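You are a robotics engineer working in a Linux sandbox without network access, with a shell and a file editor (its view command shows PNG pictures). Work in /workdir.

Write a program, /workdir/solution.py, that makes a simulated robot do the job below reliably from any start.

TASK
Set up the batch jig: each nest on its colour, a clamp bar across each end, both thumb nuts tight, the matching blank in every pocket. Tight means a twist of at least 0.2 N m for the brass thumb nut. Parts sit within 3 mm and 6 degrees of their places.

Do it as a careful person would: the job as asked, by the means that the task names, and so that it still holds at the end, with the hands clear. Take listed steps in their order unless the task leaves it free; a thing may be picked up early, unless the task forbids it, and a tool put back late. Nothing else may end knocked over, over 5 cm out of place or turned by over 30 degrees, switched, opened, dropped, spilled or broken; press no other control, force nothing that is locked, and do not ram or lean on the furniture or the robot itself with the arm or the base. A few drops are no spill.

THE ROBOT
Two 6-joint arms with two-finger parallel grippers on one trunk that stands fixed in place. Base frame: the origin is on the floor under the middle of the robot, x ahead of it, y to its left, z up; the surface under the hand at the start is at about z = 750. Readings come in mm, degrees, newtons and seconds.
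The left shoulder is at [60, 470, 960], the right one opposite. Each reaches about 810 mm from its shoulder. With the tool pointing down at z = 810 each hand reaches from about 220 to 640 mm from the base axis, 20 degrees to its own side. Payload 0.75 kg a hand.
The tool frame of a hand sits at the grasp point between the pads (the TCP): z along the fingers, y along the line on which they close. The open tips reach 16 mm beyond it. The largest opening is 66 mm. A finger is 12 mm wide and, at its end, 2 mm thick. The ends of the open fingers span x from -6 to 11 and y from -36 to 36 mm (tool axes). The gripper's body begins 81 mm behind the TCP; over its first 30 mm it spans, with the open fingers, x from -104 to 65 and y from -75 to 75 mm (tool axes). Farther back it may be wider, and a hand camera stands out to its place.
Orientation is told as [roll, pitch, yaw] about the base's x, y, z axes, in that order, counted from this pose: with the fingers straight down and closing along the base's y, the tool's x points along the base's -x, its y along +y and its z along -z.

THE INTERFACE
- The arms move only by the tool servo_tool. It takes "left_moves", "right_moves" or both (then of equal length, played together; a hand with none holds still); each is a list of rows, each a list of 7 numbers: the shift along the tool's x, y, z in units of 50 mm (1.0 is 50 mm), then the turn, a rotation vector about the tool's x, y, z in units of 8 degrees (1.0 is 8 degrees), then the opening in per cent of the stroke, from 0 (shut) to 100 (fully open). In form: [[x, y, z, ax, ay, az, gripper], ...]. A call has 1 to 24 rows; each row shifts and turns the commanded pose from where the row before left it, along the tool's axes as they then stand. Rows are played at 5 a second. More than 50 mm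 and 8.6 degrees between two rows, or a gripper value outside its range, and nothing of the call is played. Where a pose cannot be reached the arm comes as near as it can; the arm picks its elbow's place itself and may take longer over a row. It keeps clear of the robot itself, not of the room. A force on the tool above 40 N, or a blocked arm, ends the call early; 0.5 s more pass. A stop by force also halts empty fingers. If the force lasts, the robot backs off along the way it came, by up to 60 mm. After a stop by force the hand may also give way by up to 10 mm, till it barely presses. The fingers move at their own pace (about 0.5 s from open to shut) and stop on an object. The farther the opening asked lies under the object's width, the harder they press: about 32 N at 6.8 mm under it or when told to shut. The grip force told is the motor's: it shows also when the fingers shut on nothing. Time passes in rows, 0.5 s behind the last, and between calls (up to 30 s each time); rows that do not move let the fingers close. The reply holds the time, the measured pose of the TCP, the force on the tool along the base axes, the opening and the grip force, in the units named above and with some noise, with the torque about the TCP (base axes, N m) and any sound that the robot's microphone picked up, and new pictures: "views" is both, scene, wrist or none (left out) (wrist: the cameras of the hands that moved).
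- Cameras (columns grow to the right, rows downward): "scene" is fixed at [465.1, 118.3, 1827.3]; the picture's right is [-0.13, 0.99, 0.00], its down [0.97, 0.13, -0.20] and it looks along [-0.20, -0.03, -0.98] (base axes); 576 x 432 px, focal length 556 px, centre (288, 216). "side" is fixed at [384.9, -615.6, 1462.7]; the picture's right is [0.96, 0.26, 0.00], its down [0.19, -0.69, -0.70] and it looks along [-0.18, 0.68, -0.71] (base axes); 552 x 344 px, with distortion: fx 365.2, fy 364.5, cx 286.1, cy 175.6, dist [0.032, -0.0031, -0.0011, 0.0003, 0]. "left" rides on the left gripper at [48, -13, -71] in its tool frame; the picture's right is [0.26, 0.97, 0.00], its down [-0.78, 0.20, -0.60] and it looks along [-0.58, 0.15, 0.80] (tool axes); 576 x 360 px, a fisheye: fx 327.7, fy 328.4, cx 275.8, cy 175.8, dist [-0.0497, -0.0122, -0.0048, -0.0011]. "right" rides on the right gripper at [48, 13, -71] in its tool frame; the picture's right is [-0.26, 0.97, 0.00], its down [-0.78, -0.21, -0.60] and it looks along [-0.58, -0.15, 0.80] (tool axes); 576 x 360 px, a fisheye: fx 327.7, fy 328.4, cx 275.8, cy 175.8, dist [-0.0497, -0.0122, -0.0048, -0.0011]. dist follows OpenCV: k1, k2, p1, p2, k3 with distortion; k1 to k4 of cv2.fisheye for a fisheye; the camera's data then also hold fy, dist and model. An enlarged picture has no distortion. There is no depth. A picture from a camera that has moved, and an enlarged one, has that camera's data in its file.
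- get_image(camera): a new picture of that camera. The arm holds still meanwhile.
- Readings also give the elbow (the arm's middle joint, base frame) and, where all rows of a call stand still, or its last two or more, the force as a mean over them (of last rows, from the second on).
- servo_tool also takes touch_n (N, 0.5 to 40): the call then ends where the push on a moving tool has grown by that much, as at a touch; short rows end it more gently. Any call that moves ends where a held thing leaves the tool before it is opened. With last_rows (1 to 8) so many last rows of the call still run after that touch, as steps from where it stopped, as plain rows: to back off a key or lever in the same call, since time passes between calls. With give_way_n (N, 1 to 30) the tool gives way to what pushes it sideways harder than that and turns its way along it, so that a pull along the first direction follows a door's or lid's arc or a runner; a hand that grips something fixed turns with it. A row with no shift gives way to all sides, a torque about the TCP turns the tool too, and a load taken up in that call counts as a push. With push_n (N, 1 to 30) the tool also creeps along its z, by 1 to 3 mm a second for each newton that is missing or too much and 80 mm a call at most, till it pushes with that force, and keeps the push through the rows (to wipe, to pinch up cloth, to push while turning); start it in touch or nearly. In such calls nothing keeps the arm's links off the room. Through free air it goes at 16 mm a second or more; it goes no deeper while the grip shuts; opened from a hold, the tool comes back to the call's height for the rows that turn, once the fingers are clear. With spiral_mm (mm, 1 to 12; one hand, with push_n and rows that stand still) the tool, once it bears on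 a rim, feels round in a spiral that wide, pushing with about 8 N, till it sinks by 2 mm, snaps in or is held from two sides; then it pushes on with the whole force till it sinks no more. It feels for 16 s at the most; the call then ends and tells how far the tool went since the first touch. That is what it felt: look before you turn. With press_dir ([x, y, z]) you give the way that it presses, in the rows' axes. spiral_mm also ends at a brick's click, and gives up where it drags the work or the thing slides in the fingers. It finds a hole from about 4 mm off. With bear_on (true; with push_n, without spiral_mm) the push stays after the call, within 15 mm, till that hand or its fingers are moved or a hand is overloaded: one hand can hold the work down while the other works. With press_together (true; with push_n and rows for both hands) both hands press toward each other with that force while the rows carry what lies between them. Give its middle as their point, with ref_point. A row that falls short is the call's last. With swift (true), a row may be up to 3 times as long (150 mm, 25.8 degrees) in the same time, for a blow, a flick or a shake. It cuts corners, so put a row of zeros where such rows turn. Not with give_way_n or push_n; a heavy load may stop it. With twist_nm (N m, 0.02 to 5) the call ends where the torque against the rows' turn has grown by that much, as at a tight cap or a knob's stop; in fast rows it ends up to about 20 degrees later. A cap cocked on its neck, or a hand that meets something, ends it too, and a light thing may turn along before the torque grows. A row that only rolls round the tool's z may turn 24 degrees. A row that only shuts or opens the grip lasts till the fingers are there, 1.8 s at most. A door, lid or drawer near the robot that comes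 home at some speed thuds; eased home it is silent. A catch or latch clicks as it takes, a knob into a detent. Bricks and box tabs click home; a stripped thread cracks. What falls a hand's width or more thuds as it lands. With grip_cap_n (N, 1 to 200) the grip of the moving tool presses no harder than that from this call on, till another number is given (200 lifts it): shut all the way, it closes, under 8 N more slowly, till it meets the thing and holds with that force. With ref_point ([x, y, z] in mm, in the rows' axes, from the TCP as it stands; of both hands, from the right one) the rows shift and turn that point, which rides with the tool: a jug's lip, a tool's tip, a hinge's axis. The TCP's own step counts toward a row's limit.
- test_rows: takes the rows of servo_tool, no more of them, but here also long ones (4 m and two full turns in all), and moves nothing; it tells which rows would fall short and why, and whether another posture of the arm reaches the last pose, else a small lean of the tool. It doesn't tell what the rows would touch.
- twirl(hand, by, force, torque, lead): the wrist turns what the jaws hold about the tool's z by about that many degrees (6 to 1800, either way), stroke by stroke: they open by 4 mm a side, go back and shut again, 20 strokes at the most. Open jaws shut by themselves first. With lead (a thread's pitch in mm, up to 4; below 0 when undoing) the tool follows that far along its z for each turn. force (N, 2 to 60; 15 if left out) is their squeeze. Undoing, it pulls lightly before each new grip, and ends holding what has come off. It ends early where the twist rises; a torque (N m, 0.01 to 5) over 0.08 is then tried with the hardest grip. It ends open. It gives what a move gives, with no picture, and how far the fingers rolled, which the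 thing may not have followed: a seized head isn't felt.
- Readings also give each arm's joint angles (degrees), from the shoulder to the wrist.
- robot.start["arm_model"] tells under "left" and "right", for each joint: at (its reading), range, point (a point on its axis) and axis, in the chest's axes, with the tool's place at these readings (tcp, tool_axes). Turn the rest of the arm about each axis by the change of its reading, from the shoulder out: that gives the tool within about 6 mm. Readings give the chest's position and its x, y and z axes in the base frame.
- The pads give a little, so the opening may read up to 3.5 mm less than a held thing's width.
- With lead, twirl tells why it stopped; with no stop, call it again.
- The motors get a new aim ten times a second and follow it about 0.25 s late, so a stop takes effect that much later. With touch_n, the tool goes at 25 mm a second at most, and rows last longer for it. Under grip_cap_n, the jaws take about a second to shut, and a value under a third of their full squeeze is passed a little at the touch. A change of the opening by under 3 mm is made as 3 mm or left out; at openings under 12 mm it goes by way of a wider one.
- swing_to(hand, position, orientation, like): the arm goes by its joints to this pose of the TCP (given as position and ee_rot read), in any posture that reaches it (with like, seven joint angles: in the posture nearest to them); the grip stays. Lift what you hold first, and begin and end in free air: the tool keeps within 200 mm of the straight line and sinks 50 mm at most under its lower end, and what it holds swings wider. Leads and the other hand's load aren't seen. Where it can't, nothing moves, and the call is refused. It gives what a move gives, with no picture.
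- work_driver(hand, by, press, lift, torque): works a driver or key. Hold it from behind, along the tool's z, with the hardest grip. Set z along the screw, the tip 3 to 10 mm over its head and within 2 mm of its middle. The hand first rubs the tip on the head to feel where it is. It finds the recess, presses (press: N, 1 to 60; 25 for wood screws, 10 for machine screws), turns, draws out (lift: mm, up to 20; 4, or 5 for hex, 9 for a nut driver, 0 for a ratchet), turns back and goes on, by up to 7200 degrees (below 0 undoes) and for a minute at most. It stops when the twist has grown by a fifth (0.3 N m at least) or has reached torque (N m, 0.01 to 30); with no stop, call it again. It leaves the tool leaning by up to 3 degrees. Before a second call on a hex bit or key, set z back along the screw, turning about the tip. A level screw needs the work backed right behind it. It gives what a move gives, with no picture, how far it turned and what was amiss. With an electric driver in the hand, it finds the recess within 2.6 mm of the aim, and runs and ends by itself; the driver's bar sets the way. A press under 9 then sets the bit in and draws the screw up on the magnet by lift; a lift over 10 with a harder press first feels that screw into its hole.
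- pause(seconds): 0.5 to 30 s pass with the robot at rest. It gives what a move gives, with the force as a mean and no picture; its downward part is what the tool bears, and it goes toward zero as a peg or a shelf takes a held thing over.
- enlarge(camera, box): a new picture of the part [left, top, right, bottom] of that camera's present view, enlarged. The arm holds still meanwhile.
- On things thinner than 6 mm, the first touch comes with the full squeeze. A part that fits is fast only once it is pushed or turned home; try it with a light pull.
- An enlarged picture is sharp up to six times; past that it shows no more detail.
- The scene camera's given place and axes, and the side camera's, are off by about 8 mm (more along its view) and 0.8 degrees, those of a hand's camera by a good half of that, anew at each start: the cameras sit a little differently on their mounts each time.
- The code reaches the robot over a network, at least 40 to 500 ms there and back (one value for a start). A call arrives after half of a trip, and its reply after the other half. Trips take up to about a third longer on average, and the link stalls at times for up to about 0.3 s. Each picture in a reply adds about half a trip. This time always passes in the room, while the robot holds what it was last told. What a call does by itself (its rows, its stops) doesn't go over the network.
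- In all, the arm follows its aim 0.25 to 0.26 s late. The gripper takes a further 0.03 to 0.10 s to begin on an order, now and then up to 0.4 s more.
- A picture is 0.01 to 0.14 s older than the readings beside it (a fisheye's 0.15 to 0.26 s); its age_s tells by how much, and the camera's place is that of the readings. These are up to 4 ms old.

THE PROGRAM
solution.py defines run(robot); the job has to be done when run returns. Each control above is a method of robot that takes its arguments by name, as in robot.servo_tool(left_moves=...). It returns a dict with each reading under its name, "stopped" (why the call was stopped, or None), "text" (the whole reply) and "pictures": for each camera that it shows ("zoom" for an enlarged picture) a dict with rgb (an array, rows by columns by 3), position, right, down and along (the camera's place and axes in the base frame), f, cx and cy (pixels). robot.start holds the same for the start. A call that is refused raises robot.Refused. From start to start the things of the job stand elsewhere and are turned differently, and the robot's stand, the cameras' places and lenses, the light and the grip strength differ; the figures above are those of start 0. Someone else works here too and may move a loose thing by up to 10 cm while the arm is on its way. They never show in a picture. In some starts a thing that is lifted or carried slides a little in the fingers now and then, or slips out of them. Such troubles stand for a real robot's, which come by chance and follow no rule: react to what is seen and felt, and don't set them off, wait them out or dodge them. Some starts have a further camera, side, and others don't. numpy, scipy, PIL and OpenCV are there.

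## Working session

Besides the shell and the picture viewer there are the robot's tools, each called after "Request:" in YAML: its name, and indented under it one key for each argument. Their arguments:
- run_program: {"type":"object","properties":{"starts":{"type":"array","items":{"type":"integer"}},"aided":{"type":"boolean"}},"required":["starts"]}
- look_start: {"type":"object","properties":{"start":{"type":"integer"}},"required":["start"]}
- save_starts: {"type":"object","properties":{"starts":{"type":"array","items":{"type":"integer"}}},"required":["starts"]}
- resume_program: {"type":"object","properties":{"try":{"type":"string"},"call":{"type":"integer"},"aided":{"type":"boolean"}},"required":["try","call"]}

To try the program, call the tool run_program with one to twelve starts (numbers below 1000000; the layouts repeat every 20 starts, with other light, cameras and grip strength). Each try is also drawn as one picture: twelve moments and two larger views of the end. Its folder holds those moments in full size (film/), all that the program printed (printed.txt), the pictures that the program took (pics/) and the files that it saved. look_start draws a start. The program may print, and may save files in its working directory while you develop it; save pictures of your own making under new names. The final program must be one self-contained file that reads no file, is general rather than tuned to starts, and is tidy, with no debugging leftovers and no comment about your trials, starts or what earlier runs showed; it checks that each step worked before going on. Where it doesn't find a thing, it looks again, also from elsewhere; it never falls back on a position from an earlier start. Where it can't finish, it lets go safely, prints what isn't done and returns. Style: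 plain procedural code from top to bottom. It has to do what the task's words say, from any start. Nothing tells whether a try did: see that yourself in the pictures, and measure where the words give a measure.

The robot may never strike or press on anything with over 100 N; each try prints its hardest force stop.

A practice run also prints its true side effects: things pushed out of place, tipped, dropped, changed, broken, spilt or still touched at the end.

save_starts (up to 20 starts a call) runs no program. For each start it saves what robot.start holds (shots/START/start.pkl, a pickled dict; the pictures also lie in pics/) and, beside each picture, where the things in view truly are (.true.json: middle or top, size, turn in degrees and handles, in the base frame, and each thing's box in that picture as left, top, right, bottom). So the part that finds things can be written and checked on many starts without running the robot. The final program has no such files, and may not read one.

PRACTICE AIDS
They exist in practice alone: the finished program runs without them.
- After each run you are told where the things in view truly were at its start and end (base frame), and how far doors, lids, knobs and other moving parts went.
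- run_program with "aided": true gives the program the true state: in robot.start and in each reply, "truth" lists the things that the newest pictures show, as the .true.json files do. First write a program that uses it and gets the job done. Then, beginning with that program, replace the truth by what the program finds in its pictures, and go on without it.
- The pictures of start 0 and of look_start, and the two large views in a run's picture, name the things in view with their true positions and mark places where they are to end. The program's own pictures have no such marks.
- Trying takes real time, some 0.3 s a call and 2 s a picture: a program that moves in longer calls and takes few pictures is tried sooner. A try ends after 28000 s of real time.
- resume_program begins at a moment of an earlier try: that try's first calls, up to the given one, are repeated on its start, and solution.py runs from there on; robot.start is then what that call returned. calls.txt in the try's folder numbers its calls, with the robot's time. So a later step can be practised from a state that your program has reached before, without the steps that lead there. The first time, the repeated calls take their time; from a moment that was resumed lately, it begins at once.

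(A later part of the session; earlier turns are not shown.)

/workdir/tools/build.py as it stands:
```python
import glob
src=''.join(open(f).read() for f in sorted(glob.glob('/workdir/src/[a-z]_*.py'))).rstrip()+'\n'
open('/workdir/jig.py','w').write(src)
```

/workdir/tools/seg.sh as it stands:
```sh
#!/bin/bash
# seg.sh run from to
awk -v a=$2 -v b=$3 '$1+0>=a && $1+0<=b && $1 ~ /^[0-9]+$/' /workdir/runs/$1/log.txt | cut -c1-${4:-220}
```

```bash
cd /workdir; for r in runs/034_start*; do echo == $r; grep -n "push_in ->\|feel_for\|seat_sighting -> seal" $r/log.txt | cut -c1-200 | head -12; done
```

```text
== runs/034_start300
316: 492  761.7   push_in -> True z 0.9 
358: 551  828.6   push_in -> True z 0.2 
384: 586  867.9   push_in -> True z -0.1 
413: 622  911.4   push_in -> True z -2.2 
415: 627  916.1   seat_sighting -> seal score 0.87 share 0.88 lie [-0.23 -0.56  2.23 -0.41 -0.81 -0.32] IN true [395.0, 143.0] z764.0 yaw 6.0 tilt 0 
453: 686  990.0   push_in -> True z 1.6 
493: 743 1080.4     feel_for_pocket -> moved [-0.91  0.2   0.  ] 
497: 745 1085.5   push_in -> True z -0.3 
499: 750 1090.5   seat_sighting -> seal score 0.88 share 0.89 lie [-0.31 -0.07  0.65  1.45 -0.08  0.42] IN true [394.0, 237.0] z764.0 yaw -112.0 tilt 1 
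533: 803 1165.3   push_in -> True z 3.4 
560: 839 1206.5   push_in -> True z 0.7 
598: 901 1288.7   push_in -> True z -0.4 
== runs/034_start301
336: 531  742.0   push_in -> True z 0.4 
363: 563  775.6   push_in -> True z 0.6 
388: 597  815.4   push_in -> True z 0.7 
390: 602  820.6   seat_sighting -> seal score 0.86 share 0.87 lie [ 0.2   0.25  3.13  0.19 -0.03  0.13] IN true [395.0, 186.0] z765.0 yaw 110.0 tilt 1 
415: 634  856.2   push_in -> True z -0.5 
456: 702  935.0   push_in -> True z 3.0 
479: 733  968.3   push_in -> True z -0.3 
506: 773 1020.6     feel_for_pocket -> moved [0.83 1.08 0.  ] 
510: 775 1025.5   push_in -> True z -0.7 
512: 780 1030.3   seat_sighting -> seal score 0.76 share 0.77 lie [ 0.45  0.27  0.93 -1.92 -4.41  0.37] IN true [395.0, 93.0] z764.0 yaw 42.0 tilt 6 
533: 810 1065.2   push_in -> True z 0.1 
575: 872 1141.5   push_in -> True z -1.4 
== runs/034_start302
365: 581  826.7   push_in -> True z 0.2 
392: 623  876.1   push_in -> True z -0.0 
419: 658  929.8     feel_for_pocket -> moved [-0.55  0.43  0.  ] 
423: 660  934.7   push_in -> True z -1.9 
425: 665  939.9   seat_sighting -> seal score 0.82 share 0.83 lie [-0.19  0.7   0.87  1.11 -0.6  -0.31] IN true [445.0, 143.0] z764.0 yaw -46.0 tilt 0 
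459: 720 1006.1   push_in -> True z 0.7 
486: 761 1052.9   push_in -> True z -0.3 
511: 797 1099.0   push_in -> True z 0.3 
513: 802 1104.3   seat_sighting -> seal score 0.87 share 0.88 lie [ 0.81 -0.45  0.49 -0.71 -0.67 -0.08] IN true [445.0, 237.0] z764.0 yaw -94.0 tilt 2 
547: 858 1173.7   push_in -> True z 0.3 
625: 991 1336.2   push_in -> True z 0.8 
650:1020 1371.6   push_in -> True z -1.4 
== runs/034_start304
410: 667  886.1   push_in -> True z 0.7 
438: 706  936.7     feel_for_pocket -> moved [-0.51  0.63  0.  ] 
442: 708  941.7   push_in -> True z -2.7 
444: 713  945.7   seat_sighting -> seal score 0.81 share 0.82 lie [ 0.23  0.08  1.68  0.87 -1.15 -0.35] IN true [345.0, 43.0] z764.0 yaw 95.0 tilt 0 
465: 740  974.4   push_in -> True z 0.1 
501: 799 1042.3   push_in -> True z 0.4 
528: 840 1084.0   push_in -> True z -0.4 
553: 872 1119.2   push_in -> True z -2.4 
555: 877 1123.8   seat_sighting -> seal score 0.81 share 0.82 lie [ 0.18  0.26  0.77 -0.21 -1.36  1.2 ] IN true [345.0, 90.0] z764.0 yaw -113.0 tilt 1 
613: 957 1217.0   push_in -> True z 1.6 
636: 988 1251.2     feel_for_pocket -> moved [-0.22  0.19  0.  ] 
638: 989 1252.1   push_in -> True z 1.0 
== runs/034_start305
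406: 703  853.4   push_in -> True z 0.9 
438: 746  900.0     feel_for_pocket -> moved [0.69 0.05 0.  ] 
440: 747  900.9   push_in -> True z 0.6 
467: 788  942.0   push_in -> True z -0.5 
507: 861 1018.7   push_in -> True z 0.7 
532: 896 1053.8   push_in -> True z -1.9 
569: 948 1102.4   push_in -> True z 0.3 
606:1001 1154.7   push_in -> True z -0.7 
608:1006 1159.2   seat_sighting -> seal score 0.84 share 0.85 lie [ 0.22 -0.46  1.23 -0.15  0.03 -0.8 ] IN true [495.0, -7.0] z764.0 yaw 140.0 tilt 1 
645:1060 1222.1   push_in -> False z 6.1 
662:1079 1240.6   push_in -> False z 5.4 
679:1100 1261.1   push_in -> False z 5.7 
== runs/034_start306
386: 614  787.5   push_in -> True z -0.5 
426: 674  856.5   push_in -> True z 0.5 
455: 712  894.8   push_in -> True z -1.3 
457: 717  898.6   seat_sighting -> seal score 0.74 share 0.75 lie [-0.17  0.36  2.47 -0.79  0.05 -0.57] IN true [517.0, 72.0] z764.0 yaw -172.0 tilt 1 
498: 772  952.8   push_in -> True z -0.4 
526: 810 1000.0     feel_for_pocket -> moved [ 1.01 -0.24  0.  ] 
530: 812 1004.7   push_in -> True z -0.5 
532: 817 1008.6   seat_sighting -> seal score 0.81 share 0.82 lie [-0.57 -0.65  2.3  -3.26  3.94 -0.12] IN true [471.0, 71.0] z764.0 yaw -87.0 tilt 6 
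570: 871 1066.8   push_in -> True z 1.5 
603: 918 1117.7   push_in -> True z -0.1 
605: 923 1121.9   seat_sighting -> seal score 0.85 share 0.86 lie [1.01 0.62 4.34 0.73 0.01 0.03] IN true [424.0, 69.0] z764.0 yaw -107.0 tilt 2 
652: 998 1198.7   push_in -> True z -0.3 
== runs/034_start307
350: 583  843.6   push_in -> True z -0.8 
377: 623  889.3   push_in -> True z 1.1 
402: 657  929.4   push_in -> True z -1.2 
404: 662  934.0   seat_sighting -> seal score 0.89 share 0.90 lie [-0.16  0.46  0.33  0.47 -0.88 -0.49] IN true [393.0, -7.0] z764.0 yaw 49.0 tilt 0 
429: 697  975.3   push_in -> True z -0.4 
460: 742 1026.2   push_in -> True z -0.2 
487: 785 1075.7   push_in -> True z -1.0 
531: 851 1155.3   push_in -> True z 1.0 
556: 888 1204.8   push_in -> True z -2.2 
558: 893 1209.3   seat_sighting -> seal score 0.88 share 0.89 lie [ 0.27 -0.35  1.1  -0.23 -0.58 -0.37] IN true [394.0, 87.0] z764.0 yaw 63.0 tilt 1 
581: 924 1250.5   push_in -> True z -3.2 
583: 929 1255.0   seat_sighting -> seal score 0.91 share 0.92 lie [-0.08  0.07  0.74 -0.17 -0.48  0.17] IN true [393.0, 40.0] z764.0 yaw -18.0 tilt 1 
== runs/034_start309
== runs/034_start310
315: 491  736.2   push_in -> True z 0.6 
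342: 532  785.5   push_in -> True z 0.4 
368: 562  836.6     feel_for_pocket -> moved [ 0.09 -0.29  0.  ] 
372: 564  841.7   push_in -> True z -2.7 
374: 569  846.2   seat_sighting -> seal score 0.82 share 0.82 lie [0.07 0.97 0.67 1.73 0.1  0.25] IN true [345.0, 137.0] z764.0 yaw -135.0 tilt 0 
399: 598  878.4   push_in -> True z -0.0 
434: 643  932.2   push_in -> True z 0.1 
466: 686  984.2     feel_for_pocket -> moved [0.43 0.39 0.  ] 
470: 688  989.4   push_in -> True z -1.9 
472: 693  994.0   seat_sighting -> seal score 0.87 share 0.88 lie [-0.21 -0.6   1.9  -0.23 -0.2  -0.37] IN true [345.0, 43.0] z764.0 yaw 44.0 tilt 0 
498: 729 1034.9   push_in -> True z 0.4 
538: 792 1111.9   push_in -> True z 0.3 
== runs/034_start313
310: 524  818.2   push_in -> True z -0.3 
337: 565  871.5   push_in -> True z 0.0 
365: 607  928.8     feel_for_pocket -> moved [-0.07  0.46  0.  ] 
369: 609  934.1   push_in -> True z -1.7 
371: 614  939.8   seat_sighting -> seal score 0.82 share 0.83 lie [0.1  0.79 1.07 2.   0.87 0.56] IN true [395.0, 42.0] z764.0 yaw 22.0 tilt 0 
392: 641  980.7     feel_for_pocket -> moved [ 0.71 -0.03  0.  ] 
394: 642  981.8   push_in -> True z 1.3 
430: 697 1057.2   push_in -> True z 0.7 
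459: 729 1099.6   push_in -> True z -1.8 
461: 734 1104.6   seat_sighting -> seal score 0.84 share 0.85 lie [ 0.01  0.52  0.97  0.95  0.61 -0.83] IN true [395.0, 136.0] z764.0 yaw 156.0 tilt 0 
495: 786 1174.0   push_in -> True z 0.8 
535: 851 1261.0   push_in -> True z 0.7 
== runs/034_start315
352: 560  782.8   push_in -> True z 0.6 
396: 635  872.9   push_in -> True z 0.2 
423: 674  913.6   push_in -> True z 0.5 
448: 713  964.2   push_in -> True z -1.8 
450: 718  968.5   seat_sighting -> seal score 0.90 share 0.91 lie [-0.25 -0.21 -0.81 -0.57 -0.55  0.05] IN true [446.0, 237.0] z764.0 yaw 89.0 tilt 0 
471: 749 1009.2   push_in -> True z -0.1 
500: 788 1057.0     feel_for_pocket -> moved [-0.25  0.16  0.  ] 
504: 790 1062.0   push_in -> True z 0.4 
506: 795 1066.6   seat_sighting -> seal score 0.87 share 0.89 lie [ 0.81 -0.29 -0.2  -0.28 -0.92 -0.3 ] IN true [446.0, 142.0] z764.0 yaw -101.0 tilt 1 
558: 876 1166.8   push_in -> True z -0.1 
585: 917 1210.5   push_in -> True z -0.0 
622: 981 1285.6   push_in -> True z -1.4 
== runs/034_start319
349: 564  733.3   push_in -> True z -0.2 
372: 599  770.2   push_in -> True z -0.5 
407: 643  814.9   push_in -> True z -0.7 
430: 677  850.6   push_in -> True z -0.1 
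461: 728  901.7   push_in -> True z 0.3 
495: 774  945.1   push_in -> True z 1.0 
520: 804  978.5   push_in -> True z -2.2 
522: 809  982.5   seat_sighting -> seal score 0.75 share 0.84 lie [-1.51  1.45  0.14  3.71  1.64 -0.06] IN true [446.0, -57.0] z764.0 yaw -1.0 tilt 0 
549: 845 1024.0   push_in -> True z -1.2 
551: 850 1028.1   seat_sighting -> seal score 0.87 share 0.88 lie [ 0.36 -0.17  1.17 -0.39 -0.22 -0.12] IN true [446.0, 37.0] z764.0 yaw -6.0 tilt 0 
578: 890 1074.6   push_in -> True z 0.2 
580: 895 1078.6   seat_sighting -> seal score 0.82 share 0.83 lie [ 0.36 -0.04  1.99 -0.62 -1.72 -0.51] IN true [446.0, -10.0] z764.0 yaw 76.0 tilt 2 
```

```bash
cd /workdir; tools/seg.sh 034_start309 325 376; echo; tools/seg.sh 034_start305 1010 1192 200
```

```text
 326  379.4   approach -> miss [-0.59  0.78  0.4  -0.08  0.09 -0.17] 
 328  380.5   measure_hold -> change [-0.02 -0.   -0.01 -0.03 -0.04 -0.01] share 0.84 gap 17.3 true [491.0, 225.0] z794.0 yaw 0.0 tilt 1 
 328  380.5   find_jig -> reach 0 share 0.88 n 396 moved [-0.08  0.06 -0.1  -0.04  0.    0.01] 
 328  380.5   sideways -> 0.92 [ 0.45  0.67 21.69  0.05  0.11  0.15] 
 329  381.7   lower -> short -0.72 drift [-0.8  -1.16] F [0.8, -0.2, 0.2] 
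 330  382.5   lower -> short -0.23 drift [0.21 0.16] F [0.9, -0.7, 0.4] 
 331  383.4   lower -> short 2.67 drift [ 0.3  -0.23] F [-1.6, 0.8, 7.2] 
 336  387.4   find_jig -> reach 0 share 0.75 n 678 moved [ 0.4  -0.04  0.2  -0.24 -0.02 -0.14] 
 336  387.4   seat_sighting -> bar score 0.78 share 0.80 lie [-0.42 -0.49  1.59  0.03  0.98  0.09] IN true [490.0, 224.0] z774.0 yaw 0.0 tilt 0 
 336  387.4 insert -> done (21 calls 0.4s)
 336  387.4 plan  
 336  387.4 plan -> nut SEAT [84.  0.] cost 1.77 | ('right', 29, 0) q [50. 58. 46.  5. 46. -9.] 
 336  387.4 pick nut [470.7 -86.1 750. ] h107.0 t0.0 ('right', 29, 0) q [ 33.  54.  63.  32.  58. -86.]
 343  396.9   locate -> True [470.6 -85.9 751.3] h107.0 t0.4 true [492.0, -77.0] z750.0 yaw -45.0 tilt 0 
 348  401.8   approach -> miss [ 0.37  0.27 -0.66  0.05  0.05 -0.01] 
 349  402.7   lower -> short -2.02 drift [-1.57 -0.29] F [-0.7, -0.3, 1.1] 
 352  405.6 pick -> True gap 24.8 (16 calls 0.1s)
 352  405.6 insert  
 353  407.7     glide -> 7 rows, off [ 0.1 -1.6  2.6  0.6 -0.8 -0.8] gap 24.8 
 356  409.8   measure_hold -> change [-0.5  -0.2   0.13 -0.25  0.59 -0.05] share 0.80 gap 24.8 true [492.0, 54.0] z832.0 yaw -92.0 tilt 1 
 356  409.8   find_jig -> reach 0 share 0.83 n 1071 moved [ 0.87 -1.1  -0.37 -0.56  0.1  -0.08] 
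 359  413.2   approach -> miss [ 0.65 -0.03 -0.22 -0.09  0.13  0.09] 
 361  414.3   measure_hold -> change [ 0.29 -0.03 -0.12 -0.04 -0.14  0.04] share 0.77 gap 24.8 true [489.0, 56.0] z797.0 yaw -92.0 tilt 0 
 361  414.3   find_jig -> reach 0 share 0.79 n 830 moved [ 0.05  0.06  0.12  0.22  0.1  -0.09] 
 361  414.3   sideways -> 1.15 [ 0.22  1.16 12.77  0.21  0.09  0.1 ] 
 365  418.5   approach -> miss [ 0.13  1.32  0.18 -0.22 -0.01  0.02] 
 367  419.6   measure_hold -> change [ 0.02 -0.01  0.02  0.02 -0.02  0.01] share 0.74 gap 24.8 true [489.0, 55.0] z794.0 yaw -92.0 tilt 0 
 367  419.6   find_jig -> reach 0 share 0.77 n 822 moved [-0.07  0.27  0.2   0.03  0.04 -0.09] 
 367  419.6   sideways -> 1.29 [-1.23  0.54 10.43  0.08  0.34  0.  ] 
 368  421.1   lower -> short 4.14 drift [1.73 0.68] F [-4.8, -6.4, 5.8] 
 369  422.5   swing -> q5 34 M 0.06 at [471.3  37.5 816.1] gap 24.5 F [0.0, -2.1, 4.4] 
 374  426.5   find_jig -> reach 0 share 0.81 n 965 moved [-0.56  0.04 -0.46 -0.05  0.06  0.04] 
 374  426.5   seat_sighting -> nut score 0.09 share 0.23 lie [ 1.93 -1.01 12.14  1.54 -1.19 -0.17] OUT true [394.0, -221.0] z744.0 yaw -133.0 tilt 90 
 374  426.5   TROUBLE in insert : the nut does not sit in its place
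 374  426.5 PRINT Looking again: the nut does not sit in its place

1013 1169.5   locate -> True [ 465.4 -180.8  750.4] h12.4 t0.3 true [467.0, -175.0] z750.0 yaw 37.0 tilt 0 
1016 1172.3   approach -> miss [-0.7   0.44 -0.7  -0.06 -0.38 -0.23] 
1017 1173.2   lower -> short 0.10 drift [-0.12 -0.52] F [1.3, 0.3, 1.9] 
1020 1175.9 pick -> True gap 26.3 (14 calls 0.1s)
1020 1175.9 put_down  
1021 1178.1     glide -> 8 rows, off [-0.1 -0.3  0.4 -0.  -0.1  0.3] gap 26.3 
1025 1181.6   approach -> miss [ 0.44  1.63  0.79  0.13  0.29 -0.2 ] 
1026 1182.4   lower -> short -1.12 drift [ 0.47 -0.67] F [0.7, 1.0, -0.6] 
1027 1183.2   lower -> short 1.21 drift [0.46 0.66] F [-0.3, -1.4, 5.1] 
1028 1184.0   lower -> short 4.31 drift [0.63 0.47] F [-0.5, -0.4, 8.0] 
1031 1186.8 put_down -> done (11 calls 0.0s)
1031 1186.8 plan  
1031 1186.8 plan -> seal SEAT [-47. -45.] cost 0.81 | ('left', 0, 0) q [42. 59. 45. -1. 75. 13.] 
1031 1186.8 pick seal [409.7  -1.2 750. ] h-164.9 t0.0 ('left', 0, 0) q [  54.   61.   44.   -1.   74. -109.]
1038 1196.2   locate -> True [408.1  -1.3 746.7] h-164.9 t0.7 true [410.0, 3.0] z750.0 yaw 70.0 tilt 0 
1041 1199.1   approach -> miss [ 0.66  0.24 -0.37 -0.11  0.1  -0.12] 
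1042 1199.9   lower -> short -4.23 drift [-2.39  2.65] F [-1.9, 5.2, 0.2] 
1045 1202.7 pick -> True gap 26.3 (14 calls 0.1s)
1045 1202.7 insert  
1046 1207.5     glide -> 20 rows, off [ 0.2  0.9  0.3  0.   0.1 -0.5] gap 26.3 
1049 1209.5   measure_hold -> change [-1.03  0.21  3.02 -0.08 -0.73 -0.06] share 0.78 gap 26.3 true [491.0, 90.0] z806.0 yaw -160.0 tilt 1 
1049 1209.5   find_jig -> reach 0 share 0.76 n 791 moved [0.33 0.93 0.02 0.28 0.41 0.04] 
1053 1213.4   approach -> miss [-0.28  0.21  0.4  -0.06 -0.09 -0.17] 
1055 1214.5   measure_hold -> change [-0.15 -0.08  0.29  0.07  0.19  0.04] share 0.79 gap 26.3 true [494.0, 87.0] z778.0 yaw -160.0 tilt 0 
1055 1214.5   find_jig -> reach 0 share 0.72 n 740 moved [-0.29  0.08 -0.37 -0.11  0.06 -0.01] 
1055 1214.5   sideways -> 0.63 [-0.16 -0.47 13.56  0.14  0.11  0.11] 
1056 1215.9     lower -> short 2.53 drift [ 0.6  -0.39] F [0.2, 0.5, 4.3] 
1057 1216.7     lower -> short 4.32 drift [0.1  0.41] F [1.0, 1.4, 7.3] 
1058 1217.5     lower -> short 4.22 drift [0. 0.] F [-0.8, 1.5, 7.7] 
1059 1221.3       play_rows -> q5 13 M -0.21 at [500.8  77.9 790.5] gap 26.3 F [-4.0, 6.2, 14.3] {'push_n': 14, 'press_dir': [-0.0018845677799524323, -0.011172867870639674, 0.9999358056534569], 'ref_p
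1059 1221.3     twist_home -> clock: 1221.3 left_position: [500.5, 80.8, 789.6] left_ee_rot: [1.2, -1.1, -29.7] left_wrist_force: [-4.0, 6.2, 14.3] left_moment: [-0.06, 0.23, -0.21] left_fin 
1060 1222.1     lower -> short 7.63 drift [-0.1  0.1] F [-7.3, 8.3, 11.2] 
1060 1222.1   push_in -> False z 6.1 
1064 1224.9   measure_hold -> change [-0.48 -0.   -0.07  0.08  1.13 -0.05] share 0.81 gap 26.3 true [495.0, 87.0] z778.0 yaw -162.0 tilt 2 
1064 1224.9   find_jig -> reach 0 share 0.72 n 745 moved [ 0.3  -0.1   0.47 -0.07 -0.11 -0.04] 
1068 1228.7   approach -> miss [ 0.33 -0.08 -0.28 -0.08 -0.28  0.08] 
1070 1229.8   measure_hold -> change [ 0.17  0.17 -0.15  0.34 -0.23  0.06] share 0.73 gap 26.3 true [493.0, 88.0] z775.0 yaw -161.0 tilt 1 
1070 1229.8   find_jig -> reach 0 share 0.68 n 723 moved [-0.24  0.07 -0.49  0.    0.07 -0.  ] 
1070 1229.8   sideways -> 1.94 [-1.83  0.39 10.59  0.22  0.21  0.17] 
1072 1232.1   approach -> miss [-0.2   0.02 -0.06 -0.02 -0.   -0.16] 
1074 1233.2   measure_hold -> change [-0.04 -0.14 -0.11 -0.31  0.17 -0.01] share 0.81 gap 26.3 true [496.0, 87.0] z778.0 yaw -161.0 tilt 0 
1074 1233.2   find_jig -> reach 0 share 0.73 n 759 moved [-0.12 -0.17  0.47 -0.06 -0.04  0.04] 
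1074 1233.2   sideways -> 0.83 [ 0.53  0.66 13.52 -0.31  0.08  0.24] 
1075 1234.3     lower -> short 1.71 drift [0.   0.02] F [-0.9, -0.5, 3.4] 
1076 1235.1     lower -> short 3.60 drift [ 0.1 -0.8] F [-0.7, -0.5, 3.4] 
1077 1236.0     lower -> short 3.60 drift [ 0.1 -0. ] F [-1.3, 0.1, 4.8] 
1078 1239.8       play_rows -> q5 12 M -0.14 at [501.1  78.  790.7] gap 26.3 F [-7.4, 6.6, 11.1] {'push_n': 14, 'press_dir': [0.016049148918306725, 0.005871925643056686, 0.9998539619905702], 'ref_poin
1078 1239.8     twist_home -> clock: 1239.8 left_position: [500.8, 80.9, 789.8] left_ee_rot: [0.6, -2.3, -30.0] left_wrist_force: [-7.4, 6.6, 11.1] left_moment: [0.06, 0.06, -0.14] left_fing 
1079 1240.6     lower -> short 6.90 drift [-0.01 -0.01] F [-7.0, 5.7, 8.9] 
1079 1240.6   push_in -> False z 5.4 
1083 1243.4   measure_hold -> change [-0.69 -0.02 -0.02 -0.28  0.45  0.04] share 0.80 gap 26.3 true [494.0, 87.0] z778.0 yaw -164.0 tilt 1 
1083 1243.4   find_jig -> reach 0 share 0.72 n 733 moved [ 0.    0.27 -0.14  0.14  0.01 -0.06] 
1087 1247.3   approach -> miss [ 0.11  0.1  -0.24  0.07 -0.14  0.28] 
1089 1248.4   measure_hold -> change [ 0.2   0.16 -0.2   0.4  -0.3   0.05] share 0.77 gap 26.3 true [493.0, 88.0] z777.0 yaw -164.0 tilt 1 
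1089 1248.4   find_jig -> reach 0 share 0.70 n 725 moved [ 0.38 -0.18 -0.24 -0.12 -0.05  0.03] 
1089 1248.4   sideways -> 1.32 [-1.2   0.26 12.2   0.53 -0.07 -0.23] 
1093 1252.4   approach -> miss [-0.28  0.27  0.06 -0.02  0.22  0.07] 
1095 1253.5   measure_hold -> change [-0.32 -0.17  0.41 -0.29  0.4  -0.12] share 0.78 gap 26.3 true [495.0, 88.0] z778.0 yaw -164.0 tilt 1 
1095 1253.5   find_jig -> reach 0 share 0.73 n 778 moved [-0.28  0.03  0.11  0.05  0.1   0.08] 
1095 1253.5   sideways -> 0.57 [ 0.    0.64 13.94 -0.38  0.55 -0.09] 
1096 1254.8     lower -> short 0.45 drift [ 0.41 -0.87] F [0.8, -1.8, 2.8] 
1097 1255.7     lower -> short 4.15 drift [ 0.1 -0.1] F [-4.0, 2.3, 6.7] 
1098 1256.5     lower -> short 4.05 drift [0.1 0. ] F [-4.4, 4.4, 5.2] 
1099 1260.3       play_rows -> q5 12 M -0.14 at [501.2  77.8 790.7] gap 26.3 F [-8.2, 7.9, 13.3] {'push_n': 14, 'press_dir': [0.022992881648490872, 0.002242129410557877, 0.9997331145106704], 'ref_poin
1099 1260.3     twist_home -> clock: 1260.3 left_position: [500.9, 80.7, 789.9] left_ee_rot: [0.7, -2.6, -30.1] left_wrist_force: [-8.2, 7.9, 13.3] left_moment: [0.01, 0.13, -0.14] left_fing 
1100 1261.1     lower -> short 7.24 drift [ 0.19 -0.1 ] F [-2.1, 1.7, 13.6] 
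1100 1261.1   push_in -> False z 5.7 
1104 1263.9   measure_hold -> change [-0.08  0.03 -0.09  0.05  0.39 -0.07] share 0.80 gap 26.3 true [495.0, 87.0] z777.0 yaw -164.0 tilt 1 
1104 1263.9   find_jig -> reach 0 share 0.74 n 745 moved [-0.14  0.16  0.06  0.07  0.02 -0.08] 
1110 1269.6   approach -> miss [ 0.08  0.07 -0.3   0.11 -0.28  0.11] 
1112 1270.7   measure_hold -> change [ 0.13  0.15 -2.85  0.19 -0.38  0.18] share 0.74 gap 26.3 true [494.0, 87.0] z774.0 yaw -165.0 tilt 0 
1112 1270.7   find_jig -> reach 0 share 0.69 n 738 moved [ 0.07 -0.29 -0.16 -0.11 -0.02  0.09] 
1112 1270.7   sideways -> 1.02 [-0.96  0.2   9.38  0.23 -0.5   0.07] 
1116 1274.7   approach -> miss [-0.14  0.31  0.12  0.09  0.19 -0.22] 
1118 1275.8   measure_hold -> change [-0.27 -0.16  0.14 -0.25  0.44 -0.13] share 0.81 gap 26.3 true [496.0, 87.0] z778.0 yaw -164.0 tilt 1 
1118 1275.8   find_jig -> reach 0 share 0.75 n 790 moved [ 0.15 -0.04  0.1  -0.06 -0.03 -0.02] 
1118 1275.8   sideways -> 0.83 [-0.28  0.79 14.06 -0.28  0.52  0.19] 
1119 1276.9     lower -> short -1.52 drift [-0.09 -0.27] F [2.3, -1.4, 3.7] 
1120 1277.8     lower -> short 2.38 drift [0. 0.] F [-2.1, 1.1, 4.3] 
1121 1278.6     lower -> short 5.28 drift [ 0.2 -0. ] F [-1.5, 2.4, 4.6] 
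1122 1279.4     lower -> short 1.08 drift [-0.1  0.2] F [1.8, -1.3, 6.6] 
1123 1283.2       play_rows -> q5 12 M -0.17 at [501.5  77.5 790.7] gap 26.3 F [-6.3, 5.5, 11.9] {'push_n': 14, 'press_dir': [0.026416547702893246, 0.0020176334958030098, 0.9996489859758461], 'ref_poi
1123 1283.2     twist_home -> clock: 1283.2 left_position: [501.2, 80.4, 789.9] left_ee_rot: [0.6, -2.9, -30.1] left_wrist_force: [-6.3, 5.5, 11.9] left_moment: [0.16, 0.12, -0.17] left_fing 
1124 1284.1     lower -> short 4.57 drift [-0.1  0.1] F [-4.7, 2.1, 8.1] 
1124 1284.1   push_in -> True z 3.1 
1129 1287.9   find_jig -> reach 0 share 0.65 n 1127 moved [ 0.45 -0.11  0.09 -0.09 -0.12 -0.02] 
1129 1287.9   seat_sighting -> seal score 0.84 share 0.85 lie [-0.22 -0.45  5.98 -0.46  0.32  0.89] IN true [495.0, 87.0] z767.0 yaw -166.0 tilt 1 
1129 1287.9 insert -> done (84 calls 4.2s)
1129 1287.9 plan  
1129 1287.9 plan -> seal SEAT [  0. -45.] cost 2.38 | ('right', 29, 0) q [ 49.  60.  48.   5.  44. -18.] 
1129 1287.9 pick seal [ 543.6 -196.3  750. ] h81.1 t0.0 ('right', 29, 0) q [ 22.  47.  78.  32.  47. -85.]
1136 1297.7   locate -> True [ 543.7 -195.   750.4] h81.1 t0.5 true [546.0, -190.0] z750.0 yaw 145.0 tilt 0 
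1139 1300.6   approach -> miss [ 0.04 -0.75 -0.55  0.35  0.03  0.18] 
1140 1301.5   lower -> short -0.61 drift [-1.12 -0.38] F [0.5, -0.2, 1.0] 
1143 1304.2 pick -> True gap 26.3 (14 calls 0.1s)
1143 1304.2 insert  
1146 1308.7     glide -> 11 rows, off [-0.1 -0.8  1.8  0.3 -0.7 -0.4] gap 26.3 
1150 1311.6   measure_hold -> change [ 0.44 -0.02 -0.17  0.72  0.43  0.09] share 0.74 gap 26.3 true [496.0, 41.0] z817.0 yaw 123.0 tilt 1 
1150 1311.6   find_jig -> reach 0 share 0.75 n 1092 moved [-0.2  -0.36  0.33 -0.37 -0.16 -0.3 ] 
1153 1314.8   approach -> miss [ 0.84  0.38  0.41  0.03  0.28 -0.18] 
1155 1315.9   measure_hold -> change [-0.56  0.12  0.36  0.05  0.08 -0.06] share 0.79 gap 26.3 true [492.0, 39.0] z777.0 yaw 124.0 tilt 0 
1155 1315.9   find_jig -> reach 0 share 0.73 n 1096 moved [ 0.46  0.29 -0.08  0.03  0.33  0.47] 
1155 1315.9   sideways -> 1.95 [-0.53  1.88 12.17 -0.19  0.74  0.17] 
1161 1321.7   approach -> miss [-0.26 -0.02 -0.28 -0.16 -0.14  0.11] 
1163 1322.8   measure_hold -> change [ 0.12 -0.03 -0.09 -0.05  0.07  0.02] share 0.79 gap 26.3 true [495.0, 37.0] z778.0 yaw 124.0 tilt 1 
1163 1322.8   find_jig -> reach 0 share 0.74 n 1115 moved [-0.34 -0.07  0.11  0.03  0.05 -0.02] 
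1163 1322.8   sideways -> 1.21 [-0.67 -0.89 12.85  0.2  -0.04 -0.21] 
1169 1328.6   approach -> miss [ 0.31 -0.09  0.16  0.07 -0.04  0.19] 
1171 1329.7   measure_hold -> change [-0.09  0.01  0.03  0.01  0.   -0.04] share 0.76 gap 26.3 true [493.0, 38.0] z778.0 yaw 124.0 tilt 1 
1171 1329.7   find_jig -> reach 0 share 0.74 n 1098 moved [ 0.31 -0.27  0.05 -0.04 -0.01  0.02] 
1171 1329.7   sideways -> 1.07 [-0.65  0.83 13.16  0.09  0.07 -0.19] 
1172 1331.1     lower -> short 1.98 drift [1.13 1.09] F [1.1, 0.5, 2.4] 
1173 1331.9     lower -> short 5.38 drift [0.37 0.32] F [-0.5, -1.4, 3.6] 
1174 1332.7     lower -> short 4.99 drift [ 0.03 -0.03] F [-0.6, 0.5, 3.0] 
1175 1342.7         STOPPED servo_tool stopped in row 3 (right hand): it sank and bears again, or is held from two sides; the commanded pose is now the measured one
1175 1342.7       play_rows -> q5 -19 M -0.05 at [491.8  30.1 795.6] gap 26.3 F [-0.5, 1.0, -4.2] {'push_n': 4, 'spiral_mm': 3, 'press_dir': [0.5050001749582865, 0.010185138382244602, 0.86305914411947
1175 1342.7     feel_for_pocket -> moved [0.21 0.79 0.  ] 
1176 1346.5       play_rows -> q5 -18 M -0.31 at [494.9  34.4 793. ] gap 26.3 F [-4.6, -4.1, 6.9] {'push_n': 14, 'press_dir': [0.5262324544693892, 0.017322839051223327, 0.8501642918344241], 'ref_point
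1176 1346.5     twist_home -> clock: 1346.5 left_position: [178.3, 538.2, 1062.3] left_ee_rot: [0.0, -1.4, 30.0] left_wrist_force: [0.0, -0.6, -0.3] left_moment: [-0.01, 0.0, -0.01] left_fin 
1177 1347.4     lower -> short 0.52 drift [0.45 0.54] F [-1.1, -1.6, 0.0] 
1177 1347.4   push_in -> True z -1.0 
1182 1351.2   find_jig -> reach 0 share 0.71 n 1569 moved [-0.5   0.05  0.01  0.1  -0.28 -0.42] 
1182 1351.2   seat_sighting -> seal score 0.85 share 0.86 lie [-0.17  0.03  0.64 -1.86 -2.36 -0.  ] IN true [495.0, 40.0] z764.0 yaw 125.0 tilt 4 
1182 1351.2 insert -> done (39 calls 2.3s)
1182 1351.2 inspect  
1189 1360.4   find_jig -> reach 0 share 0.67 n 2996 moved [ 2.25  0.42 -1.42  0.04 -0.15  0.22] 
1189 1360.4   seat_sighting -> seal score 0.74 share 0.74 lie [ 0.84  0.34  3.35  1.04 -2.37  0.2 ] IN true [495.0, 87.0] z767.0 yaw -166.0 tilt 1 
1189 1360.4   seat_sighting -> seal score 0.68 share 0.69 lie [-1.45  0.67  1.24  0.05 -0.98 -0.17] IN true [495.0, 40.0] z764.0 yaw 125.0 tilt 4 
1189 1360.4   seat_sighting -> seal score 0.78 share 0.79 lie [-1.15 -0.33  0.5   0.82 -1.22 -0.18] IN true [495.0, -8.0] z764.0 yaw 140.0 tilt 1 
1189 1360.4   seat_sighting -> hexagon score 0.70 share 0.71 lie [-0.25  0.3   0.14  1.35 -1.73 -0.94] IN true [585.0, 87.0] z764.0 yaw -150.0 tilt 0 
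1189 1360.4   seat_sighting -> hexagon score 0.69 share 0.69 lie [-0.42  0.61  0.19  1.48  0.68 -0.28] IN true [585.0, 40.0] z764.0 yaw -30.0 tilt 0 
1189 1360.4   seat_sighting -> hexagon score 0.69 share 0.70 lie [-1.7  -0.13 -0.5   1.27  0.43  2.97] IN true [585.0, -7.0] z764.0 yaw 150.0 tilt 0 
1189 1360.4   seat_sighting -> cube score 0.78 share 0.79 lie [-1.63 -0.73  1.11  2.27 -1.41  2.17] IN true [540.0, 87.0] z764.0 yaw -89.0 tilt 0 
1189 1360.4   seat_sighting -> cube score 0.82 share 0.83 lie [-0.68 -0.16 -0.66  1.79 -0.36  3.12] IN true [539.0, 40.0] z764.0 yaw 90.0 tilt 0 
1189 1360.4   seat_sighting -> cube score 0.86 share 0.87 lie [-0.61 -0.51 -0.77  1.89 -0.71  3.06] IN true [539.0, -7.0] z764.0 yaw -91.0 tilt 0 
1192 1365.6 PRINT The jig is set up.
1192 1365.6 END done 16/16 real 3060s cpu 69s
```

```bash
cd /workdir; for r in runs/034_start*; do echo == $r; grep -n "seat_sighting -> nut\|swing -> " $r/log.txt | grep -v "^.*wrench" | awk '/seat_sighting/{print}' | head -2 | cut -c1-200; grep -n "plan -> nut SEAT" $r/log.txt | cut -c1-160; done
```

```text
== runs/034_start300
190: 299  393.7   seat_sighting -> nut score 0.83 share 0.85 lie [-0.4   0.31  7.27 -0.5  -0.14 -0.36] IN true [440.0, 106.0] z791.0 yaw -131.0 tilt 0 
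195: 303  398.2   seat_sighting -> nut score 0.86 share 0.87 lie [-0.29 -0.1   7.78 -0.53  0.51  0.33] IN true [440.0, 106.0] z791.0 yaw -131.0 tilt 0 
173: 276  367.1 plan -> nut SEAT [84.  0.] cost 0.01 | ('left', 0, 0) q [45. 45. 68. -4. 67. -2.] 
240: 377  555.6 plan -> nut SEAT [-84.   0.] cost 0.31 | ('left', 0, 0) q [ 29.  27. 100.  -4.  53.  -3.] 
== runs/034_start301
207: 324  399.5   seat_sighting -> nut score 0.76 share 0.78 lie [-0.35 -0.12  6.83 -0.14  0.02 -1.4 ] IN true [440.0, 224.0] z791.0 yaw 33.0 tilt 0 
212: 328  404.0   seat_sighting -> nut score 0.76 share 0.77 lie [-0.32 -0.45  9.09 -0.13  0.55  0.01] IN true [440.0, 224.0] z791.0 yaw 33.0 tilt 0 
190: 295  366.1 plan -> nut SEAT [-84.   0.] cost 1.48 | ('left', -23, 0) q [31. 48. 64.  2. 93. -0.] 
247: 385  522.9 plan -> nut SEAT [84.  0.] cost 1.18 | ('right', 23, 0) q [ 53.  55.  50.   4.  54. -11.] 
252: 392  532.8 plan -> nut SEAT [84.  0.] cost 1.18 | ('right', 23, 0) q [ 53.  55.  50.   4.  54. -11.] 
== runs/034_start302
232: 361  442.1   seat_sighting -> nut score 0.80 share 0.82 lie [-0.39 -0.11  7.94  0.25  0.93  0.17] IN true [490.0, 274.0] z791.0 yaw -122.0 tilt 0 
237: 365  446.6   seat_sighting -> nut score 0.72 share 0.73 lie [-0.31 -0.56  9.09 -0.81  0.65 -0.79] IN true [490.0, 274.0] z791.0 yaw -122.0 tilt 0 
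211: 330  407.3 plan -> nut SEAT [-84.   0.] cost 0.13 | ('left', -8, 0) q [25. 38. 80. -1. 68. -5.] 
281: 442  610.2 plan -> nut SEAT [84.  0.] cost 0.12 | ('left', 0, 0) q [41. 51. 55. -1. 72. 70.] 
== runs/034_start304
291: 480  568.1   seat_sighting -> nut score 0.76 share 0.77 lie [ 0.11 -0.16  7.44 -0.49  0.74 -0.14] IN true [390.0, 174.0] z791.0 yaw -31.0 tilt 0 
296: 484  571.8   seat_sighting -> nut score 0.79 share 0.80 lie [-0.02  0.03  7.56 -0.06  0.7   0.31] IN true [390.0, 174.0] z791.0 yaw -31.0 tilt 0 
270: 450  534.9 plan -> nut SEAT [-84.   0.] cost 0.13 | ('left', 0, 0) q [ 41.  31.  94.  -1.  59. -20.] 
329: 537  692.0 plan -> nut SEAT [84.  0.] cost 0.04 | ('right', 0, 0) q [55. 57. 45. -0. 78. 11.] 
334: 544  701.1 plan -> nut SEAT [84.  0.] cost 0.21 | ('right', 0, 0) q [ 55.  57.  45.  -0.  78. -49.] 
== runs/034_start305
224: 369  406.5   seat_sighting -> nut score 0.87 share 0.89 lie [-0.37  0.63  7.32  0.47 -0.11  0.01] IN true [540.0, -44.0] z791.0 yaw -118.0 tilt 0 
229: 373  410.3   seat_sighting -> nut score 0.85 share 0.86 lie [-0.27  0.55  7.07  0.31 -0.22 -0.08] IN true [540.0, -44.0] z791.0 yaw -118.0 tilt 0 
203: 333  370.3 plan -> nut SEAT [84.  0.] cost 0.71 | ('right', 16, 0) q [44. 60. 39. -8. 65. 14.] 
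324: 563  656.8 plan -> nut SEAT [-84.   0.] cost 0.29 | ('left', 8, 0) q [37. 52. 53. -4. 67. 24.] 
== runs/034_start306
245: 373  410.2   seat_sighting -> nut score 0.79 share 0.80 lie [ 0.25  0.29  7.57 -0.03  0.27  0.07] IN true [356.0, -192.0] z750.0 yaw -21.0 tilt 0 
250: 377  413.6   seat_sighting -> nut score 0.80 share 0.81 lie [ 0.61 -0.29  6.64  0.13 -0.33 -0.1 ] IN true [356.0, -192.0] z750.0 yaw -21.0 tilt 0 
224: 337  374.1 plan -> nut SEAT [84.  0.] cost 0.49 | ('left', 8, 0) q [35. 55. 47.  2. 69. 11.] 
284: 439  535.5 plan -> nut SEAT [-84.   0.] cost 1.64 | ('right', 23, 0) q [60. 60. 40.  2. 57.  1.] 
== runs/034_start307
234: 393  507.6   seat_sighting -> nut score 0.84 share 0.85 lie [-0.05  0.64  7.97 -0.02  0.56 -0.38] IN true [440.0, 123.0] z791.0 yaw -153.0 tilt 0 
239: 397  512.1   seat_sighting -> nut score 0.79 share 0.81 lie [-0.15  0.31  7.74  0.41  0.66 -0.68] IN true [440.0, 123.0] z791.0 yaw -153.0 tilt 0 
179: 314  410.9 plan -> nut SEAT [84.  0.] cost 0.18 | ('right', -8, 0) q [ 51.  58.  41.  -5.  83. -55.] 
217: 368  475.3 plan -> nut SEAT [-84.   0.] cost 0.08 | ('left', 0, 0) q [45. 41. 74. -5. 63. 16.] 
271: 451  634.1 plan -> nut SEAT [84.  0.] cost 0.31 | ('right', 0, 0) q [49. 52. 53.  1. 73.  4.] 
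== runs/034_start309
233: 374  426.5   seat_sighting -> nut score 0.09 share 0.23 lie [ 1.93 -1.01 12.14  1.54 -1.19 -0.17] OUT true [394.0, -221.0] z744.0 yaw -133.0 tilt 90 
237: 393  446.1     seat_sighting -> nut score 0.11 share 0.26 lie [ 0.71 -0.16  9.52  2.59 -0.69  0.81] IN true [394.0, -221.0] z744.0 yaw -133.0 tilt 90 
212: 336  387.4 plan -> nut SEAT [84.  0.] cost 1.77 | ('right', 29, 0) q [50. 58. 46.  5. 46. -9.] 
312: 574  695.1 plan -> nut SEAT [84.  0.] cost 2.43 | ('right', -29, 0) q [ 47.  61.  41.  15.  52. 150.] 
625:1300 1686.4 plan -> nut SEAT [-84.   0.] cost 0.34 | ('left', -8, 0) q [ 32.  41.  74.  -6.  70. -60.] 
== runs/034_start310
198: 311  397.3   seat_sighting -> nut score 0.83 share 0.84 lie [ 0.02 -0.2   7.65 -0.27  0.6   0.12] IN true [390.0, 174.0] z791.0 yaw -147.0 tilt 0 
203: 315  401.8   seat_sighting -> nut score 0.81 share 0.83 lie [-0.49 -0.28  8.94 -0.09  0.98 -0.01] IN true [390.0, 174.0] z791.0 yaw -147.0 tilt 0 
181: 280  361.4 plan -> nut SEAT [-84.   0.] cost 0.66 | ('left', 8, 0) q [ 39.  26. 103.   6.  45. -26.] 
238: 370  528.0 plan -> nut SEAT [84.  0.] cost 0.18 | ('right', 0, 0) q [54. 58. 41.  1. 82. 72.] 
== runs/034_start313
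181: 300  413.2   seat_sighting -> nut score 0.79 share 0.81 lie [-0.02  0.5   6.59 -0.02 -0.11 -0.23] IN true [440.0, 6.0] z791.0 yaw 48.0 tilt 0 
186: 307  424.9   seat_sighting -> nut score 0.84 share 0.85 lie [ 0.16  0.2   7.   -0.17 -0.07 -0.06] IN true [440.0, 6.0] z791.0 yaw 48.0 tilt 0 
164: 272  376.2 plan -> nut SEAT [84.  0.] cost 0.14 | ('right', 8, 0) q [51. 56. 46.  2. 69.  7.] 
235: 407  613.8 plan -> nut SEAT [-84.   0.] cost 0.00 | ('left', 0, 0) q [37. 36. 85.  2. 60.  7.] 
== runs/034_start315
225: 351  428.2   seat_sighting -> nut score 0.80 share 0.81 lie [ 0.01 -0.51  9.08  0.15  0.49 -0.16] IN true [490.0, 274.0] z791.0 yaw -149.0 tilt 0 
230: 355  432.5   seat_sighting -> nut score 0.83 share 0.85 lie [-0.5  -0.18  8.83  0.42  0.98  0.34] IN true [490.0, 274.0] z791.0 yaw -149.0 tilt 0 
208: 324  395.4 plan -> nut SEAT [-84.   0.] cost 0.10 | ('left', 0, 0) q [25. 34. 87. -2. 59. 54.] 
274: 431  581.9 plan -> nut SEAT [84.  0.] cost 0.19 | ('left', 0, 0) q [ 41.  53.  52.  -2.  75. -36.] 
== runs/034_start319
231: 372  421.9   seat_sighting -> nut score 0.82 share 0.84 lie [-0.29  0.3   7.42  0.37  0.18  0.3 ] IN true [490.0, 74.0] z791.0 yaw 112.0 tilt 0 
236: 379  432.5   seat_sighting -> nut score 0.71 share 0.72 lie [-0.69  0.41  6.43  0.53  0.42 -0.31] IN true [490.0, 74.0] z791.0 yaw 112.0 tilt 0 
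206: 336  381.7 plan -> nut SEAT [-84.   0.] cost 2.82 | ('right', 29, 0) q [52. 62. 38. -3. 51. 10.] 
267: 434  543.6 plan -> nut SEAT [84.  0.] cost 0.08 | ('right', 0, 0) q [40. 54. 49.  2. 77. 26.] 
```

```bash
cd /workdir; cat tools/dv.py; ls tools dev | head -150; cat tools/an57.py 2>/dev/null || cat dev/an57.py
```

```text
import sys,glob,pickle,json,time; sys.path.insert(0,'/workdir'); sys.path.insert(0,'/workdir/tools')
exec(open('/workdir/tools/build.py').read())
import jig as J
from jig import *
from PIL import Image
np.set_printoptions(precision=2,suppress=True,linewidth=200)
NAMES={'jig plate':'jig','red nest':'red nest','green nest':'green nest','blue nest':'blue nest','clamp bar':'bar','brass thumb nut':'nut','brass seal':'seal','copper hexagon':'hexagon','aluminium cube':'cube'}
def true_things(L):
    return [(NAMES[t['name']],shift(*t['centre'][:2],t['foot_top_z'][0])@turn('z',t['yaw'])) for t in L if t['name'] in NAMES]
def stitched(o):
    d=o['scene']['pictures']['scene']; big=dict(d); H,W=d['rgb'].shape[:2]
    rgb=cv2.resize(d['rgb'],None,fx=3,fy=3,interpolation=cv2.INTER_CUBIC)
    for t in o['tiles']:
        k=3*d['f']/t['f']
        A=np.array([[k,0,3*d['cx']-.5-k*(t['cx']-.5)],[0,k,3*d['cy']-.5-k*(t['cy']-.5)]])
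        cv2.warpAffine(t['rgb'],A,(3*W,3*H),rgb,borderMode=cv2.BORDER_TRANSPARENT)
    big.update(rgb=rgb,f=3*d['f'],cx=3*d['cx'],cy=3*d['cy']); big.pop('fy',None)
    return make_view(big)
def load_survey(s):
    o=pickle.load(open(glob.glob(f'/workdir/runs/02[01]_start{s}/survey.pkl')[0],'rb'))
    return o,stitched(o),true_things(o['scene']['truth'])
def draw(view,items,scale=2,screens=(),box=None):
    im=cv2.resize(np.clip(view.rgb,0,255).astype(np.uint8),None,fx=scale,fy=scale,interpolation=cv2.INTER_CUBIC)
    for model,col in items:
        P,*_=visible_edges(view,model,list(screens))
        for u in (project(view,P)+.5)*scale-.5: cv2.circle(im,(int(u[0]*16),int(u[1]*16)),12,col,-1,cv2.LINE_AA,4)
    if box is not None: im=im[int(box[1]*scale):int(box[3]*scale),int(box[0]*scale):int(box[2]*scale)]
    return im
def sheet(ims,cols,out='/workdir/view/a.png'):
    h=max(i.shape[0] for i in ims); w=max(i.shape[1] for i in ims); M=np.zeros((h*((len(ims)+cols-1)//cols),w*cols,3),np.uint8)
    for k,i in enumerate(ims): M[h*(k//cols):h*(k//cols)+i.shape[0],w*(k%cols):w*(k%cols)+i.shape[1]]=i
    Image.fromarray(M).save(out)
def label(im,t):
    im=np.ascontiguousarray(im); cv2.putText(im,t,(3,12),0,.42,(0,0,0),3); cv2.putText(im,t,(3,12),0,.42,(255,255,0),1); return im
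def rundir(run):
    import os
    return f'/workdir/runs/{run}' if os.path.isdir(f'/workdir/runs/{run}') else glob.glob(f'/workdir/runs/{run}*')[0]
def load_view(run,n):
    d=pickle.load(open(rundir(run)+'/views/%04d.pkl'%n,'rb'))
    pic=dict(d['pic']); pic['rgb']=cv2.imdecode(pic['rgb'],1); w=pickle.loads(d['world'])
    if 'scene' in pic: v=Record(**dict(pic['scene'],rgb=pic['rgb'].astype(np.float32),clear=np.pad(np.ones(np.array(pic['rgb'].shape[:2])-6,np.uint8),3)))
    else: v=make_view(pic,d['pose'])
    arm=next((a for a in w.arms if a.name==d['arm']),None)
    return v,w,arm,d['truth']
def views_of(run): return sorted(int(f[-8:-4]) for f in glob.glob(rundir(run)+'/views/*.pkl'))
def boxof(v,model,m=25):
    u=project(v,outline_points(model)); lo=np.maximum(u.min(0)-m,0); hi=np.minimum(u.max(0)+m,v.rgb.shape[1::-1]); return [*lo,*hi]
dev:
__pycache__
cal7.py
e1.py
e10.py
e11.py
e12.py
e13.py
e14.py
e15.py
e16.py
e17.py
e18.py
e19.py
e2.py
e3.py
e4.py
e5.py
e6.py
e7.py
e8.py
e9.py
jig_031.py
jig_033.py
kin.py
src_026
src_031
src_032
src_034
src_before_031
vis0.py

tools:
__pycache__
an1.py
an10.py
an11.py
an12.py
an13.py
an14.py
an15.py
an16.py
an17.py
an18.py
an19.py
an2.py
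an20.py
an21.py
an22.py
an23.py
an24.py
an25.py
an26.py
an27.py
an28.py
an29.py
an3.py
an30.py
an31.py
an32.py
an33.py
an34.py
an35.py
an36.py
an37.py
an38.py
an39.py
an4.py
an40.py
an41.py
an42.py
an43.py
an44.py
an45.py
an46.py
an47.py
an48.py
an49.py
an5.py
an50.py
an51.py
an52.py
an53.py
an54.py
an55.py
an56.py
an57.py
an58.py
an59.py
an6.py
an60.py
an61.py
an7.py
an8.py
an9.py
build.py
calls.py
common.py
dv.py
ed.py
endstate.py
layouts.py
meas.py
mont.py
plot.py
seg.sh
sheet.py
times.py
wrap.py
import re,glob,sys
rows=[]
for r in sorted(glob.glob('/workdir/runs/03[1-9]_*/log.txt')+glob.glob('/workdir/runs/04*_*/log.txt')):
    cur=None
    for l in open(r):
        m=re.search(r"plan -> (seal|cube|hexagon) SEAT.*\('(\w+)', (-?\d+), 0\)",l)
        if m: cur=dict(run=r.split('/')[-2],n=l.split()[0],name=m[1],lean=int(m[3]),feel=0,z=[],pick=None)
        elif 'plan ->' in l: cur=None
        if not cur: continue
        if 'lower ->' in l and cur['pick'] is None: cur['pick']=float(l.split('short')[1].split()[0])
        if 'feel_for_pocket' in l: cur['feel']=1
        if 'push_in ->' in l: cur['z'].append(float(l.split(' z ')[1].split()[0]))
        m=re.search(r"seat_sighting.*lie \[(.*?)\].* z(\S+) yaw \S+ tilt (\d+)",l)
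        if m:
            v=[float(x) for x in m[1].split()]; cur.update(lie=v,tz=float(m[2])-764,tt=int(m[3])); rows.append(cur); cur=None
for c in sorted(rows,key=lambda c:(c['name'],abs(c['lean']))):
    t=(c['lie'][3]**2+c['lie'][4]**2)**.5
    if c['name']=='seal' or c['tt']>1 or abs(c['tz'])>0.5 or t>2 or c['z'][-1]>1: print(c['run'],c['n'],c['name'],'lean',c['lean'],'pick',c['pick'],'feel',c['feel'],'z',c['z'],'seen z %.1f t %.1f'%(c['lie'][2],t),'| true z',c['tz'],'t',c['tt'])
print(len(rows))
```

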